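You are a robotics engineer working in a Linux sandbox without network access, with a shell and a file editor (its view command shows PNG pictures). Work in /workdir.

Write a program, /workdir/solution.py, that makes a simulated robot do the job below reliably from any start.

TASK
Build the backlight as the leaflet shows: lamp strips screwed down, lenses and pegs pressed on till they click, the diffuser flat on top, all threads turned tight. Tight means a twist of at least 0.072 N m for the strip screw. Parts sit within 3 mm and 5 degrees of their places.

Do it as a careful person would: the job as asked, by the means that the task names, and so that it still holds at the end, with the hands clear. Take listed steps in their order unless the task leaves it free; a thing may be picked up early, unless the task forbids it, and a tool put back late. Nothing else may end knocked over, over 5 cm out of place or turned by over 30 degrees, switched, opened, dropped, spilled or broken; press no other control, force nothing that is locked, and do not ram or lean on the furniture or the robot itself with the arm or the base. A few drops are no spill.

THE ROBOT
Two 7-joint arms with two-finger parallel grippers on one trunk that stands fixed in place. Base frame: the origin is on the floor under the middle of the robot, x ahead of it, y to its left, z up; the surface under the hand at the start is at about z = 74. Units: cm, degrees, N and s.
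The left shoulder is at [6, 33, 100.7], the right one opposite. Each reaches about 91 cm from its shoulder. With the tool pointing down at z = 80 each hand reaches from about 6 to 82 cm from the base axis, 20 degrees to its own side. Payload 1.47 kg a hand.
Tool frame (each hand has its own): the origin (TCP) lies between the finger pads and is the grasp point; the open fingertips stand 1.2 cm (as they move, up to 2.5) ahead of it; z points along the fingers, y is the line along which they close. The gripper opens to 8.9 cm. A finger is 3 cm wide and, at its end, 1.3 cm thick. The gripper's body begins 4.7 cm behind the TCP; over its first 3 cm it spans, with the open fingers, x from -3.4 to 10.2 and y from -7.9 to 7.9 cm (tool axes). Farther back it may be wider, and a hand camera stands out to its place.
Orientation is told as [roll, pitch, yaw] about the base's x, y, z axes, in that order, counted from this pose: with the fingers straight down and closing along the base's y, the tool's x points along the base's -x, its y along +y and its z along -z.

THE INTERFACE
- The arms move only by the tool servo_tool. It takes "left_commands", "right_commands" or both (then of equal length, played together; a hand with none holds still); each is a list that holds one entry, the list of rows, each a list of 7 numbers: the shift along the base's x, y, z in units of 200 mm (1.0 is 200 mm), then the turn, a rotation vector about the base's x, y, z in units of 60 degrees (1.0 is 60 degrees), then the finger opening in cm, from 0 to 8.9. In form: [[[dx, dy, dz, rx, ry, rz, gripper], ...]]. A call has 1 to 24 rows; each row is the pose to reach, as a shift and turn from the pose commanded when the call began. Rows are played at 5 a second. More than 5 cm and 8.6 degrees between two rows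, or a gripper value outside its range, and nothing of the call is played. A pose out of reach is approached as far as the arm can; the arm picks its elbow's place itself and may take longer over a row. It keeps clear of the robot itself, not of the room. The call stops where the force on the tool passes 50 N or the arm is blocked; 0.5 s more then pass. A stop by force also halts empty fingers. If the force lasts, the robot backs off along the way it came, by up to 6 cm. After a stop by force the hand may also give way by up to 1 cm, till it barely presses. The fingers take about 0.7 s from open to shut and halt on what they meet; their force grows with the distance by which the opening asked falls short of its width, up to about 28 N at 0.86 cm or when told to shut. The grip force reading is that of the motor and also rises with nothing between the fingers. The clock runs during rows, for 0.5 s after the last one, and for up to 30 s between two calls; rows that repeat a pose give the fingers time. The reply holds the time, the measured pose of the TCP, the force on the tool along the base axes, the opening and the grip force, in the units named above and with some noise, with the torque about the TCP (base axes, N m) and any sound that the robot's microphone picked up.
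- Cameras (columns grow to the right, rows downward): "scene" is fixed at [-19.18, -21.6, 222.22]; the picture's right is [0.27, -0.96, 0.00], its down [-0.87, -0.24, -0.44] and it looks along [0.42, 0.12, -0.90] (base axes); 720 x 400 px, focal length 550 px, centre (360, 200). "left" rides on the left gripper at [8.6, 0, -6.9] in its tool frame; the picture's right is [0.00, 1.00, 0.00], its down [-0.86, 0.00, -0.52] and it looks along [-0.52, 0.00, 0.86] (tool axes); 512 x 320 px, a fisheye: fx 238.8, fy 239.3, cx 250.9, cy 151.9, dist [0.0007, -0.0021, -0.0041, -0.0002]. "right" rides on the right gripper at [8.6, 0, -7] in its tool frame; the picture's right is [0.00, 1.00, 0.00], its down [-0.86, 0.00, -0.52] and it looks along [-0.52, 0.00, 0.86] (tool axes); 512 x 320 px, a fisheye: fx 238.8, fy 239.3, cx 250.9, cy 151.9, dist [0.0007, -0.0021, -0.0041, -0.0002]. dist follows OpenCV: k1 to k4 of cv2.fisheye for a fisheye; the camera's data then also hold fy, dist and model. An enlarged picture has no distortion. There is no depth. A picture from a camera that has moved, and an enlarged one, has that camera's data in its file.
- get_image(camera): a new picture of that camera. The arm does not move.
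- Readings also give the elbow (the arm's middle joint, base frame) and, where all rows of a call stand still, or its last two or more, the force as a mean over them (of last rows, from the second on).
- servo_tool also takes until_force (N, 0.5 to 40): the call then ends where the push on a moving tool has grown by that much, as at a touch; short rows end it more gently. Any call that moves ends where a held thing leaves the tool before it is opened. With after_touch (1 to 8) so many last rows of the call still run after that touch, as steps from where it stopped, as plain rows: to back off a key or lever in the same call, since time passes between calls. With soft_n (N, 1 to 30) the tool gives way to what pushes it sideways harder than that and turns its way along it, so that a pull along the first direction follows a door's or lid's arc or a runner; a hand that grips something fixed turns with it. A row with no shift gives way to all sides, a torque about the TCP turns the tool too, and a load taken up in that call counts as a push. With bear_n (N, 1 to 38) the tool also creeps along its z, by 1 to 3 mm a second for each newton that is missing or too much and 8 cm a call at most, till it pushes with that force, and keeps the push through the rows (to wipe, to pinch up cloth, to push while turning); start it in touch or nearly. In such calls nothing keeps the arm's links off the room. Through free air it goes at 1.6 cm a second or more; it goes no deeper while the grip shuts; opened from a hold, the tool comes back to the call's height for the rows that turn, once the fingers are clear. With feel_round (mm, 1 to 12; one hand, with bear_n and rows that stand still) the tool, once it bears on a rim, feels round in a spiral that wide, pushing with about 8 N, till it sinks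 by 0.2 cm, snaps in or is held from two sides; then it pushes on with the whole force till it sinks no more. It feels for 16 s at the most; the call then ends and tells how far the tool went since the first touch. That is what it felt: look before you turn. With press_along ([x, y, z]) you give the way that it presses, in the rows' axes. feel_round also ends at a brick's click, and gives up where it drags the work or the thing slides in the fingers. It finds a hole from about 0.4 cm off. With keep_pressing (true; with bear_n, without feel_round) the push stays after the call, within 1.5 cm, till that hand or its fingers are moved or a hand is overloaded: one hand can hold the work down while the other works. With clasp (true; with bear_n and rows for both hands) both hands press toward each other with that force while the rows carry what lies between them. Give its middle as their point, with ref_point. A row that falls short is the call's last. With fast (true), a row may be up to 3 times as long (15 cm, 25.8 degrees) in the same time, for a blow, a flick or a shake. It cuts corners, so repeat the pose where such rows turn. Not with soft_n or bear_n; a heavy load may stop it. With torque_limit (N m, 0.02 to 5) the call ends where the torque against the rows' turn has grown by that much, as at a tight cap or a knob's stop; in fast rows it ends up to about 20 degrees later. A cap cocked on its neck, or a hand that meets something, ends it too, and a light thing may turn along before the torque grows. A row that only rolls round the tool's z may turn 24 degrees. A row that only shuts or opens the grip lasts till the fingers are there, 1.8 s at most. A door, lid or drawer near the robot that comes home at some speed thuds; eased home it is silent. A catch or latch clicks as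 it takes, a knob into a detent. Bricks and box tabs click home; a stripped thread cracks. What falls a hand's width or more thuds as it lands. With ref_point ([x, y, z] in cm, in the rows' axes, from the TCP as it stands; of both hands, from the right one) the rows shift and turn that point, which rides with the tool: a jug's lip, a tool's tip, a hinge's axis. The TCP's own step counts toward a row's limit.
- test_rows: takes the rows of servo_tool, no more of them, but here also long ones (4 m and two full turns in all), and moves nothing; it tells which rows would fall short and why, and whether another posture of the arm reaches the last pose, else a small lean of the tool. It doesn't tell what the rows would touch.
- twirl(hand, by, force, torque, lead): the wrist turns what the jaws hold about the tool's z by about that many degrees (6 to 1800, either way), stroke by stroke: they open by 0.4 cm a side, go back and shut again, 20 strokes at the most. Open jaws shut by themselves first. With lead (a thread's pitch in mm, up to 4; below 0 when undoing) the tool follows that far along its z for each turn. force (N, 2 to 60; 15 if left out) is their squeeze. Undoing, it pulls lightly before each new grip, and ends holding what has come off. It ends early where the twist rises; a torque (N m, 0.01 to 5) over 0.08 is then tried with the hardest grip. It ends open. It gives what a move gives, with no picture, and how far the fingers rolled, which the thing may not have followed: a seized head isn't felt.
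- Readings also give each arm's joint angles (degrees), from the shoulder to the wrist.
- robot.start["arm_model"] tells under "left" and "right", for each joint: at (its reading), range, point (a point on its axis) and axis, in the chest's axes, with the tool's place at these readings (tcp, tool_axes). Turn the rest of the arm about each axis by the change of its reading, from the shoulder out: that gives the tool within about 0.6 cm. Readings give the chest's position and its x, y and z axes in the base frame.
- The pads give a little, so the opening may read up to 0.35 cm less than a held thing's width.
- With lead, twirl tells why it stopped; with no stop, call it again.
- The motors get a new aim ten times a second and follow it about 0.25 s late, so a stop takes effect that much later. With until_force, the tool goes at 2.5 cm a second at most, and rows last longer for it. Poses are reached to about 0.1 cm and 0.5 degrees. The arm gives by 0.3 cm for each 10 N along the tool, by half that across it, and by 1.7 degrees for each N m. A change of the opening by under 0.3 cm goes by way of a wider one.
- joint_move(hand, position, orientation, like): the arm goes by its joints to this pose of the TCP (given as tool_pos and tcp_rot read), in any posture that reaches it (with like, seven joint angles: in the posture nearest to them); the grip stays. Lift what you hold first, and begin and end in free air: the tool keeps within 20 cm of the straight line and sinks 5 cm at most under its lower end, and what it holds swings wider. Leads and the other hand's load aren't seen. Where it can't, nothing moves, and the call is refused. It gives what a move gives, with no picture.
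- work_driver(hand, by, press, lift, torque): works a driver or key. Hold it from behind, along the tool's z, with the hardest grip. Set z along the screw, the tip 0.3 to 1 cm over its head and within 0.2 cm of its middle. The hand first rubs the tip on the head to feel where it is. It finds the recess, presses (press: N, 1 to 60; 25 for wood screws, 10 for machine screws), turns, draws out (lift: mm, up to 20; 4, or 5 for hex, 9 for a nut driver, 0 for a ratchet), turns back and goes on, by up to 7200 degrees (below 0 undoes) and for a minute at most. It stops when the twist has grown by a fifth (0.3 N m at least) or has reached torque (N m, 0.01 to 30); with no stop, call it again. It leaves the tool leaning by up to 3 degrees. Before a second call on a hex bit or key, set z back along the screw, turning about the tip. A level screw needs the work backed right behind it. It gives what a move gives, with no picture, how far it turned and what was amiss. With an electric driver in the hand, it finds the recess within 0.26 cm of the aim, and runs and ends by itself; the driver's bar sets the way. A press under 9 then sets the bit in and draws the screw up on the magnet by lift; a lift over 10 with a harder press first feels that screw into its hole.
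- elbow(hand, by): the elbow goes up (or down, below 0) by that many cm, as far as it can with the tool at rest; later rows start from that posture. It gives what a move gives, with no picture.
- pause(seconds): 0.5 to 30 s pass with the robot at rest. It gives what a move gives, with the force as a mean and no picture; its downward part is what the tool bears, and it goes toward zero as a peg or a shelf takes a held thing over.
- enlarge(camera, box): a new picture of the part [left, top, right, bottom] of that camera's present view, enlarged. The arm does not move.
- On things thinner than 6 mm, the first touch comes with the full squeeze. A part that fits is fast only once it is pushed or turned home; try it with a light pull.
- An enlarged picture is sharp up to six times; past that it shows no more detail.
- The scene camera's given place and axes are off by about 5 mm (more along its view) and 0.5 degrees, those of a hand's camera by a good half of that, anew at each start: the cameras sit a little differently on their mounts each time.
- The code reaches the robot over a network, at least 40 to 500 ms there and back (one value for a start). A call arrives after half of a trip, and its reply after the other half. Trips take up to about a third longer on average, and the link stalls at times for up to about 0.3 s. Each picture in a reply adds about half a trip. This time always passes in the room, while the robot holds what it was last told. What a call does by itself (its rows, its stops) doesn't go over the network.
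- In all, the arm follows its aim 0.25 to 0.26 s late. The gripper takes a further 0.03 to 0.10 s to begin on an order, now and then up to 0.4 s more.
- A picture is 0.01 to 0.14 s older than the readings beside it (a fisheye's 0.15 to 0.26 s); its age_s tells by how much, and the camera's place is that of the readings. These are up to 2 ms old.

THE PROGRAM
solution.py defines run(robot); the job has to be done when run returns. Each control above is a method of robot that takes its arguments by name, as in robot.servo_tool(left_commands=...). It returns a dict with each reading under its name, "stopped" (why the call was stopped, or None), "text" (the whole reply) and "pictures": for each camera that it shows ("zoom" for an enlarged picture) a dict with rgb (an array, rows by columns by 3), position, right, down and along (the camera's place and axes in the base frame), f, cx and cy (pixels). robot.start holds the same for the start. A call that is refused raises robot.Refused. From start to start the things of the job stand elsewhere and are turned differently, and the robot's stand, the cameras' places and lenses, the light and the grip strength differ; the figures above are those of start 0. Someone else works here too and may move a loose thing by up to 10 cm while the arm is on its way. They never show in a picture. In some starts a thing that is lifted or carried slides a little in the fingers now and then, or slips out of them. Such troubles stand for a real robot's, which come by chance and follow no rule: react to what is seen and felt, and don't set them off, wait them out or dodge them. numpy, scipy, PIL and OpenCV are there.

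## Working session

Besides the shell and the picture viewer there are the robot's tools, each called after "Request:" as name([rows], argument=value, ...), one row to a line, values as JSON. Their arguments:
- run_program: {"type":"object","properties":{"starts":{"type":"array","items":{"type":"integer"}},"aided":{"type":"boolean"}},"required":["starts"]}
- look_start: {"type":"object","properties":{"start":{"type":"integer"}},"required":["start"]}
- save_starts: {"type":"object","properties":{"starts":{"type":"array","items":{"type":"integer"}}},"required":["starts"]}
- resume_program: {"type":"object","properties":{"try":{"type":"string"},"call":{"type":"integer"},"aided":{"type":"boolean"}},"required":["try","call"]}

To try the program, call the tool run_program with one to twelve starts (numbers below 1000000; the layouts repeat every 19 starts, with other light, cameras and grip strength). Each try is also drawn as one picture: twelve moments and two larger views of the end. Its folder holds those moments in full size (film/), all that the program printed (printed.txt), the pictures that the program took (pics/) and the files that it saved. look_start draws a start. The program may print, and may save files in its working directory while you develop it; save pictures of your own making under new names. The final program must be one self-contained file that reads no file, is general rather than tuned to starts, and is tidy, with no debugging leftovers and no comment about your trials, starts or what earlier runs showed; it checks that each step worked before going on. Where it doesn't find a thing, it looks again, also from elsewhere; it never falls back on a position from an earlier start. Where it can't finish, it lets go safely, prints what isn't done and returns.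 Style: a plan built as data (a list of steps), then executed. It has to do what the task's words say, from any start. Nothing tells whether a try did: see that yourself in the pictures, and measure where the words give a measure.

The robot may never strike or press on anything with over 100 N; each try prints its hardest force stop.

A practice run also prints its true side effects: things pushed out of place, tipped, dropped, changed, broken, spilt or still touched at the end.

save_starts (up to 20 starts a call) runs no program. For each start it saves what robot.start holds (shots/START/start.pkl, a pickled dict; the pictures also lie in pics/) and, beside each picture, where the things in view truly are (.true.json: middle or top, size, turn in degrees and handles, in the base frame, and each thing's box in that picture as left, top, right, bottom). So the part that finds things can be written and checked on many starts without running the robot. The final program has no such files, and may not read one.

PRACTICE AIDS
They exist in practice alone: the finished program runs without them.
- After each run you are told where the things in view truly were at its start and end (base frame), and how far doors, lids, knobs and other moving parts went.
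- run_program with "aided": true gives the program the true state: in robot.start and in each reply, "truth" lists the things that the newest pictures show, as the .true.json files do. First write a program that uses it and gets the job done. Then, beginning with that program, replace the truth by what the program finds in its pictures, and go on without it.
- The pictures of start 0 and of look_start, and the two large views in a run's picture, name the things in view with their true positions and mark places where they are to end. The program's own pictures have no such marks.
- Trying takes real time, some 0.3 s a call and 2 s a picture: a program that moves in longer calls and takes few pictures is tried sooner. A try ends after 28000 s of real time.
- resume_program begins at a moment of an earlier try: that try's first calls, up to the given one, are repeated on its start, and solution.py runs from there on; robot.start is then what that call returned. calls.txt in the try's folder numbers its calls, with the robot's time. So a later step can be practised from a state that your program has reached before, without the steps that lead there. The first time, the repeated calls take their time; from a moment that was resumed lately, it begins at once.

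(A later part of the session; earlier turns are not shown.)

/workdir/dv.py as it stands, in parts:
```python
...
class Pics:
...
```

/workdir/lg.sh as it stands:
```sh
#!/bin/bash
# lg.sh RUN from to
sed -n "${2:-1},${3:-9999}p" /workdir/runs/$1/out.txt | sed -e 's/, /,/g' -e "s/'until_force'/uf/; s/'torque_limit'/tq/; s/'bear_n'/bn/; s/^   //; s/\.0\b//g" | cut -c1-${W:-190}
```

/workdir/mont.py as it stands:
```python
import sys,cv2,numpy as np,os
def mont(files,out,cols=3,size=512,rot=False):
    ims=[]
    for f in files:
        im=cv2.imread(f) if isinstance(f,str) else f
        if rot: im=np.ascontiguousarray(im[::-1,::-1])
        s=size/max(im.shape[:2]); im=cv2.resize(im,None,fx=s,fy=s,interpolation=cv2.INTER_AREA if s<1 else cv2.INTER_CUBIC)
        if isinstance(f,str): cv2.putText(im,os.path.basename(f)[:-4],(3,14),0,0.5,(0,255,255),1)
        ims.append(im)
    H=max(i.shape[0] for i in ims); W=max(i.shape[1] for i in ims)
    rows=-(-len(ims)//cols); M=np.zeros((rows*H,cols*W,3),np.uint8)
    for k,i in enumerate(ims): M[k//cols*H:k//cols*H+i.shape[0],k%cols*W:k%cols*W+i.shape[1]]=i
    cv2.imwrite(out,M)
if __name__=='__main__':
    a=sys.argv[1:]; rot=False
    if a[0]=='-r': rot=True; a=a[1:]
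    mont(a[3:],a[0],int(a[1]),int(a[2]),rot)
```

Request:
run_program(starts=[16,10,4,9,1,6,15,18], aided=true)

```text
start 16: the program ran to its end; ended at 553 s after 243 calls; force stops 0; side effects: none; picture: runs/030_start16/film.png
truly, at the start (base frame, cm): backlight pan middle [44.1, -20.7, 76.0], turned -92.0 degrees; diffuser plate middle [44.9, -53.5, 77.1], turned -179.0 degrees; lamp strip middle [44.8, 20.7, 76.1], turned 0.0 degrees; lamp strip middle [44.8, 17.3, 76.1], turned 0.0 degrees; lamp lens middle [34.9, 7.8, 74.8], turned 34.0 degrees; lamp lens middle [45.5, 24.0, 74.4], turned 92.0 degrees; lamp lens middle [53.3, 23.9, 74.4], turned 62.0 degrees; lamp lens middle [34.8, 13.3, 74.8], turned -5.0 degrees; lamp lens middle [27.4, -4.9, 74.4], turned -101.0 degrees; lamp lens middle [63.2, -12.3, 74.4], turned -146.0 degrees; lamp lens middle [59.3, -13.8, 74.4], turned -81.0 degrees; lamp lens middle [32.5, 24.5, 74.4], turned 60.0 degrees; support peg middle [29.7, 13.1, 75.8], turned -10.0 degrees; support peg middle [39.0, 10.9, 75.8], turned -21.0 degrees; support peg middle [62.7, 12.1, 75.4], turned 152.0 degrees; support peg middle [27.2, 17.6, 75.4], turned 145.0 degrees
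truly, at the end (base frame, cm): backlight pan middle [44.0, -20.8, 76.0], turned -92.0 degrees; diffuser plate middle [44.9, -53.5, 77.1], turned -179.0 degrees; lamp strip middle [48.5, -21.0, 75.4], turned -92.0 degrees; lamp strip middle [44.8, 17.4, 76.1], turned 0.0 degrees; strip screw middle [65.7, 8.8, 74.9], turned -152.0 degrees; lamp lens middle [34.9, 8.1, 74.8], turned 33.0 degrees; lamp lens middle [45.5, 24.0, 74.4], turned 92.0 degrees; lamp lens middle [53.3, 23.9, 74.4], turned 62.0 degrees; lamp lens middle [34.8, 13.6, 74.8], turned -5.0 degrees; lamp lens middle [27.4, -4.9, 74.4], turned -101.0 degrees; lamp lens middle [63.2, -12.3, 74.4], turned -146.0 degrees; lamp lens middle [59.3, -13.8, 74.4], turned -81.0 degrees; lamp lens middle [32.5, 24.5, 74.4], turned 60.0 degrees; support peg middle [29.7, 13.4, 75.8], turned -11.0 degrees; support peg middle [39.0, 11.2, 75.8], turned -22.0 degrees; support peg middle [62.7, 12.1, 75.4], turned 152.0 degrees
turn a screw tight: the fingers did not shut on the thing as they should
turn a screw tight: the fingers did not shut on the thing as they should
turn a screw tight: the fingers did not shut on the thing as they should
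Not done: turn a screw tight
Not done: exp
Not done: put the screwdriver back

start 10: the program ran to its end; ended at 224 s after 103 calls; force stops 0; side effects: none; picture: runs/030_start10/film.png
truly, at the start (base frame, cm): backlight pan middle [38.2, -25.2, 76.0], turned -91.0 degrees; diffuser plate middle [42.4, -58.5, 77.1], turned 175.0 degrees; lamp strip middle [44.8, 15.7, 76.1], turned 0.0 degrees; lamp strip middle [44.8, 12.3, 76.1], turned 0.0 degrees; strip screw middle [43.2, 7.1, 74.9], turned -149.0 degrees; lamp lens middle [27.4, 15.1, 74.4], turned 75.0 degrees; lamp lens middle [57.6, 19.4, 74.4], turned 42.0 degrees; lamp lens middle [34.9, 21.1, 74.4], turned -131.0 degrees; lamp lens middle [61.6, -21.8, 74.4], turned -168.0 degrees; lamp lens middle [27.8, 11.2, 74.4], turned -21.0 degrees; lamp lens middle [53.4, 21.2, 74.4], turned 98.0 degrees; lamp lens middle [44.7, 20.1, 74.4], turned 172.0 degrees; lamp lens middle [61.9, -30.8, 74.4], turned 80.0 degrees; support peg middle [54.8, -15.1, 75.4], turned 143.0 degrees; support peg middle [62.3, 0.3, 74.6], turned 89.0 degrees; support peg middle [29.9, 20.8, 75.4], turned 44.0 degrees
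truly, at the end (base frame, cm): backlight pan middle [38.2, -25.2, 76.0], turned -91.0 degrees; diffuser plate middle [42.4, -58.5, 77.1], turned 175.0 degrees; lamp strip middle [43.6, -25.2, 75.7], turned -91.0 degrees; lamp strip middle [44.8, 12.2, 76.1], turned 0.0 degrees; strip screw middle [43.2, 7.1, 74.9], turned -149.0 degrees; strip screw middle [64.9, 9.0, 75.3], turned -37.0 degrees; lamp lens middle [27.4, 15.1, 74.4], turned 75.0 degrees; lamp lens middle [57.6, 19.4, 74.4], turned 42.0 degrees; lamp lens middle [34.9, 21.1, 74.4], turned -131.0 degrees; lamp lens middle [61.6, -21.8, 74.4], turned -168.0 degrees; lamp lens middle [27.8, 11.2, 74.4], turned -21.0 degrees; lamp lens middle [53.4, 21.2, 74.4], turned 98.0 degrees; lamp lens middle [44.7, 20.1, 74.4], turned 172.0 degrees; lamp lens middle [61.9, -30.8, 74.4], turned 80.0 degrees; support peg middle [54.8, -15.1, 75.4], turned 143.0 degrees; support peg middle [62.3, 0.3, 74.6], turned 89.0 degrees
lay a lamp strip on its pins: the strip is off its pins
lay a lamp strip on its pins: the fingers did not shut on the thing as they should
lay a lamp strip on its pins: the fingers did not shut on the thing as they should
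Not done: lay a lamp strip on its pins
Not done: start a screw by hand
Not done: exp
Not done: turn a screw tight
Not done: exp
Not done: put the screwdriver back

start 4: the program ran to its end; ended at 570 s after 209 calls; force stops 0; side effects: none; picture: runs/030_start4/film.png
truly, at the start (base frame, cm): backlight pan middle [42.3, -6.0, 76.0], turned -90.0 degrees; diffuser plate middle [45.0, -39.0, 77.1], turned -180.0 degrees; lamp strip middle [44.8, 35.7, 76.1], turned 0.0 degrees; lamp strip middle [44.8, 32.3, 76.1], turned 0.0 degrees; lamp lens middle [57.6, 30.3, 74.8], turned 156.0 degrees; lamp lens middle [27.9, 3.4, 74.4], turned 29.0 degrees; lamp lens middle [43.6, 23.0, 74.8], turned 2.0 degrees; lamp lens middle [35.8, 27.7, 74.8], turned 19.0 degrees; lamp lens middle [59.5, 5.4, 74.4], turned -29.0 degrees; lamp lens middle [43.8, 27.1, 74.8], turned 162.0 degrees; lamp lens middle [40.3, 23.5, 74.8], turned 90.0 degrees; lamp lens middle [41.2, 40.8, 74.4], turned -108.0 degrees; support peg middle [60.0, 15.4, 76.2], turned -9.0 degrees; support peg middle [62.8, 29.3, 75.4], turned 51.0 degrees; support peg middle [30.4, 16.8, 75.8], turned 127.0 degrees; support peg middle [56.9, 9.4, 75.4], turned 91.0 degrees
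truly, at the end (base frame, cm): backlight pan middle [42.3, -6.0, 76.0], turned -90.0 degrees; diffuser plate middle [45.0, -39.0, 77.1], turned -180.0 degrees; lamp strip middle [44.8, 35.6, 76.1], turned 0.0 degrees; lamp strip middle [46.8, -6.0, 75.4], turned -90.0 degrees; lamp lens middle [57.6, 30.2, 74.8], turned 156.0 degrees; lamp lens middle [27.9, 3.4, 74.4], turned 29.0 degrees; lamp lens middle [43.6, 22.8, 74.8], turned 2.0 degrees; lamp lens middle [35.8, 27.5, 74.8], turned 19.0 degrees; lamp lens middle [59.5, 5.4, 74.4], turned -29.0 degrees; lamp lens middle [43.8, 26.9, 74.8], turned 162.0 degrees; lamp lens middle [40.3, 23.3, 74.8], turned 90.0 degrees; lamp lens middle [41.2, 40.8, 74.4], turned -108.0 degrees; support peg middle [60.0, 15.3, 76.2], turned -9.0 degrees; support peg middle [62.8, 29.3, 75.4], turned 51.0 degrees; support peg middle [30.4, 16.6, 75.8], turned 126.0 degrees; support peg middle [56.9, 9.4, 75.4], turned 91.0 degrees
turn a screw tight: the fingers did not shut on the thing as they should
turn a screw tight: the fingers did not shut on the thing as they should
turn a screw tight: the fingers did not shut on the thing as they should
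Not done: turn a screw tight
Not done: put the screwdriver back

start 9: the program ran to its end; ended at 533 s after 242 calls; force stops 0; side effects: none; picture: runs/030_start9/film.png
truly, at the start (base frame, cm): backlight pan middle [46.4, -15.3, 76.0], turned -90.0 degrees; diffuser plate middle [46.9, -48.9, 77.1], turned 177.0 degrees; lamp strip middle [49.8, 25.7, 76.1], turned 0.0 degrees; lamp strip middle [49.8, 22.3, 76.1], turned 0.0 degrees; lamp lens middle [37.1, 11.0, 74.8], turned 107.0 degrees; lamp lens middle [62.7, -14.7, 74.4], turned -155.0 degrees; lamp lens middle [48.9, 19.9, 74.8], turned 110.0 degrees; lamp lens middle [39.9, 30.1, 74.4], turned 3.0 degrees; lamp lens middle [32.4, 0.0, 74.4], turned -23.0 degrees; lamp lens middle [32.2, 13.0, 74.4], turned -35.0 degrees; lamp lens middle [37.4, 20.1, 74.8], turned -18.0 degrees; lamp lens middle [50.1, 29.6, 74.4], turned 140.0 degrees; support peg middle [63.0, 6.9, 75.8], turned -18.0 degrees; support peg middle [58.4, 29.5, 75.4], turned 34.0 degrees; support peg middle [65.7, 5.7, 76.2], turned 89.0 degrees; support peg middle [61.1, -8.6, 75.4], turned 102.0 degrees
truly, at the end (base frame, cm): backlight pan middle [46.5, -15.2, 76.0], turned -90.0 degrees; diffuser plate middle [46.9, -48.9, 77.1], turned 177.0 degrees; lamp strip middle [51.0, -15.2, 75.4], turned -90.0 degrees; lamp strip middle [49.8, 22.2, 76.1], turned 0.0 degrees; strip screw middle [50.5, 15.4, 74.9], turned 169.0 degrees; lamp lens middle [37.1, 10.9, 74.8], turned 107.0 degrees; lamp lens middle [62.7, -14.7, 74.4], turned -155.0 degrees; lamp lens middle [48.9, 19.8, 74.8], turned 110.0 degrees; lamp lens middle [39.9, 30.1, 74.4], turned 3.0 degrees; lamp lens middle [32.4,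 0.0, 74.4], turned -23.0 degrees; lamp lens middle [32.2, 13.0, 74.4], turned -35.0 degrees; lamp lens middle [37.4, 19.9, 74.8], turned -18.0 degrees; lamp lens middle [50.1, 29.6, 74.4], turned 140.0 degrees; support peg middle [63.0, 6.9, 75.8], turned -18.0 degrees; support peg middle [58.4, 29.5, 75.4], turned 34.0 degrees; support peg middle [65.7, 5.7, 76.2], turned 89.0 degrees
turn a screw tight: the fingers did not shut on the thing as they should
turn a screw tight: the fingers did not shut on the thing as they should
turn a screw tight: the fingers did not shut on the thing as they should
Not done: turn a screw tight
Not done: put the screwdriver back

start 1: the program ran to its end; ended at 389 s after 269 calls; force stops 0; side effects: none; picture: runs/030_start1/film.png
truly, at the start (base frame, cm): backlight pan middle [39.3, -5.4, 76.0], turned -92.0 degrees; diffuser plate middle [42.7, -38.1, 77.1], turned -177.0 degrees; lamp strip middle [44.8, 35.7, 76.1], turned 0.0 degrees; lamp strip middle [44.8, 32.3, 76.1], turned 0.0 degrees; strip screw middle [56.2, 0.3, 74.5], turned -38.0 degrees; lamp lens middle [42.9, 28.9, 74.8], turned 131.0 degrees; lamp lens middle [57.9, 6.5, 74.4], turned 131.0 degrees; lamp lens middle [50.9, 41.0, 74.4], turned -19.0 degrees; lamp lens middle [56.9, 11.2, 74.4], turned -135.0 degrees; lamp lens middle [61.8, 30.5, 74.4], turned -32.0 degrees; lamp lens middle [27.5, 34.0, 74.4], turned -130.0 degrees; lamp lens middle [62.8, 26.0, 74.4], turned -67.0 degrees; lamp lens middle [57.8, 39.6, 74.4], turned 11.0 degrees; support peg middle [46.3, 41.0, 75.4], turned -58.0 degrees; support peg middle [32.0, 39.7, 75.4], turned 138.0 degrees; support peg middle [42.4, 24.2, 75.8], turned 96.0 degrees
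truly, at the end (base frame, cm): backlight pan middle [39.3, -5.4, 76.0], turned -92.0 degrees; diffuser plate middle [42.7, -38.1, 77.1], turned -177.0 degrees; lamp strip middle [44.8, 35.7, 76.1], turned 0.0 degrees; lamp strip middle [44.8, 32.3, 76.1], turned 0.0 degrees; strip screw middle [65.7, 12.2, 74.9], turned 58.0 degrees; lamp lens middle [39.5, 1.1, 75.3], turned 176.0 degrees; lamp lens middle [57.9, 6.5, 74.4], turned 131.0 degrees; lamp lens middle [50.9, 41.0, 74.4], turned -19.0 degrees; lamp lens middle [56.9, 11.2, 74.4], turned -135.0 degrees; lamp lens middle [61.8, 30.5, 74.4], turned -32.0 degrees; lamp lens middle [39.6, 3.1, 75.3], turned -122.0 degrees; lamp lens middle [62.8, 26.0, 74.4], turned -67.0 degrees; lamp lens middle [39.1, -0.6, 75.3], turned 124.0 degrees; support peg middle [46.3, 41.0, 75.4], turned -58.0 degrees; support peg middle [32.0, 39.7, 75.4], turned 138.0 degrees; support peg middle [42.4, 24.2, 75.8], turned 96.0 degrees

start 6: the program ran to its end; ended at 403 s after 213 calls; force stops 1, the hardest at 50 N; side effects: none; picture: runs/030_start6/film.png
truly, at the start (base frame, cm): backlight pan middle [47.3, -16.0, 76.0], turned -90.0 degrees; diffuser plate middle [47.5, -48.5, 77.1], turned 174.0 degrees; lamp strip middle [49.8, 25.7, 76.1], turned 0.0 degrees; lamp strip middle [49.8, 22.3, 76.1], turned 0.0 degrees; lamp lens middle [68.5, 9.5, 74.4], turned 134.0 degrees; lamp lens middle [49.5, 13.6, 74.8], turned -73.0 degrees; lamp lens middle [61.9, 1.7, 74.4], turned -124.0 degrees; lamp lens middle [66.2, -6.9, 74.4], turned 35.0 degrees; lamp lens middle [42.0, 13.9, 74.8], turned 67.0 degrees; lamp lens middle [40.0, 29.6, 74.4], turned -72.0 degrees; lamp lens middle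 [32.9, 1.0, 74.4], turned 17.0 degrees; lamp lens middle [35.1, 18.9, 74.8], turned 91.0 degrees; support peg middle [32.2, -3.5, 75.4], turned -112.0 degrees; support peg middle [65.6, -14.1, 75.4], turned 124.0 degrees; support peg middle [66.5, 15.2, 75.4], turned 124.0 degrees; support peg middle [65.7, -27.7, 75.4], turned 0.0 degrees
truly, at the end (base frame, cm): backlight pan middle [47.3, -16.0, 76.0], turned -90.0 degrees; diffuser plate middle [47.5, -48.5, 77.1], turned 174.0 degrees; lamp strip middle [49.8, 25.7, 76.1], turned 0.0 degrees; lamp strip middle [49.8, 22.3, 76.1], turned 0.0 degrees; strip screw middle [64.5, -2.8, 74.5], turned -153.0 degrees; lamp lens middle [68.5, 9.5, 74.4], turned 134.0 degrees; lamp lens middle [49.5, 13.6, 74.8], turned -73.0 degrees; lamp lens middle [61.9, 1.7, 74.4], turned -124.0 degrees; lamp lens middle [66.2, -6.9, 74.4], turned 35.0 degrees; lamp lens middle [47.1, -6.3, 75.3], turned -11.0 degrees; lamp lens middle [40.0, 29.6, 74.4], turned -72.0 degrees; lamp lens middle [33.2, 1.3, 74.4], turned 18.0 degrees; lamp lens middle [35.1, 18.9, 74.8], turned 91.0 degrees; support peg middle [32.2, -3.5, 75.4], turned -112.0 degrees; support peg middle [65.6, -14.1, 75.4], turned 124.0 degrees; support peg middle [66.5, 15.2, 75.4], turned 124.0 degrees

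start 15: the program ran to its end; ended at 256 s after 132 calls; force stops 0; side effects: none; picture: runs/030_start15/film.png
truly, at the start (base frame, cm): backlight pan middle [41.2, -6.5, 76.0], turned -91.0 degrees; diffuser plate middle [45.0, -37.7, 77.1], turned 179.0 degrees; lamp strip middle [44.8, 35.7, 76.1], turned 0.0 degrees; lamp strip middle [44.8, 32.3, 76.1], turned 0.0 degrees; strip screw middle [61.1, -7.2, 74.5], turned 86.0 degrees; lamp lens middle [44.5, 27.7, 74.8], turned -35.0 degrees; lamp lens middle [59.0, 5.1, 74.4], turned -31.0 degrees; lamp lens middle [61.3, -1.4, 74.4], turned -128.0 degrees; lamp lens middle [27.3, 29.9, 74.4], turned -37.0 degrees; lamp lens middle [57.5, 11.1, 74.4], turned 12.0 degrees; lamp lens middle [27.4, 19.7, 74.4], turned 84.0 degrees; lamp lens middle [47.2, 40.8, 74.4], turned -105.0 degrees; lamp lens middle [56.6, -0.1, 74.4], turned 127.0 degrees; support peg middle [62.1, 10.3, 75.4], turned -82.0 degrees; support peg middle [59.9, 22.1, 75.8], turned -117.0 degrees; support peg middle [27.3, 16.3, 75.4], turned -126.0 degrees
truly, at the end (base frame, cm): backlight pan middle [41.3, -6.5, 76.0], turned -91.0 degrees; diffuser plate middle [45.0, -37.7, 77.1], turned 179.0 degrees; lamp strip middle [45.8, -6.5, 75.4], turned -91.0 degrees; lamp strip middle [44.8, 32.3, 76.1], turned 0.0 degrees; strip screw middle [61.1, -7.2, 74.5], turned 86.0 degrees; strip screw middle [45.8, -6.5, 75.3], turned 129.0 degrees; lamp lens middle [44.5, 27.7, 74.8], turned -35.0 degrees; lamp lens middle [59.0, 5.1, 74.4], turned -31.0 degrees; lamp lens middle [61.3, -1.4, 74.4], turned -128.0 degrees; lamp lens middle [27.3, 29.9, 74.4], turned -37.0 degrees; lamp lens middle [57.9, 11.0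, 74.4], turned 13.0 degrees; lamp lens middle [27.4, 19.7, 74.4], turned 84.0 degrees; lamp lens middle [47.2, 40.8, 74.4], turned -105.0 degrees; lamp lens middle [56.6, -0.1, 74.4], turned 127.0 degrees; support peg middle [62.1, 10.3, 75.4], turned -82.0 degrees; support peg middle [59.9, 22.1, 75.8], turned -117.0 degrees

start 18: the program ran to its end; ended at 291 s after 133 calls; force stops 0; side effects: none; picture: runs/030_start18/film.png
truly, at the start (base frame, cm): backlight pan middle [42.3, -6.0, 76.0], turned -90.0 degrees; diffuser plate middle [44.1, -38.9, 77.1], turned 174.0 degrees; lamp strip middle [44.8, 35.7, 76.1], turned 0.0 degrees; lamp strip middle [44.8, 32.3, 76.1], turned 0.0 degrees; lamp lens middle [59.0, 8.9, 74.4], turned -143.0 degrees; lamp lens middle [27.7, 20.7, 74.4], turned 173.0 degrees; lamp lens middle [56.9, 3.5, 74.4], turned -151.0 degrees; lamp lens middle [31.1, 22.4, 74.8], turned -89.0 degrees; lamp lens middle [28.2, 8.1, 74.4], turned -73.0 degrees; lamp lens middle [33.7, 39.5, 74.4], turned 142.0 degrees; lamp lens middle [60.2, 13.1, 74.4], turned -8.0 degrees; lamp lens middle [28.4, 1.8, 74.4], turned -84.0 degrees; support peg middle [62.0, 22.8, 75.4], turned -149.0 degrees; support peg middle [58.3, -4.3, 75.4], turned 9.0 degrees; support peg middle [63.2, 16.4, 75.4], turned 96.0 degrees; support peg middle [62.3, 34.6, 75.4], turned -171.0 degrees
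truly, at the end (base frame, cm): backlight pan middle [42.3, -6.0, 76.0], turned -90.0 degrees; diffuser plate middle [44.1, -38.9, 77.1], turned 174.0 degrees; lamp strip middle [44.7, 35.9, 76.1], turned 0.0 degrees; lamp strip middle [46.9, -6.0, 75.4], turned -90.0 degrees; strip screw middle [46.8, -6.0, 75.3], turned -33.0 degrees; lamp lens middle [59.0, 8.9, 74.4], turned -143.0 degrees; lamp lens middle [27.7, 20.7, 74.4], turned 173.0 degrees; lamp lens middle [56.9, 3.5, 74.4], turned -151.0 degrees; lamp lens middle [31.1, 22.4, 74.8], turned -89.0 degrees; lamp lens middle [28.2, 8.1, 74.4], turned -73.0 degrees; lamp lens middle [33.7, 39.5, 74.4], turned 142.0 degrees; lamp lens middle [60.2, 13.1, 74.4], turned -8.0 degrees; lamp lens middle [28.4, 1.8, 74.4], turned -84.0 degrees; support peg middle [62.0, 22.8, 75.4], turned -149.0 degrees; support peg middle [58.3, -4.3, 75.4], turned 9.0 degrees; support peg middle [63.2, 16.4, 75.4], turned 96.0 degrees
```

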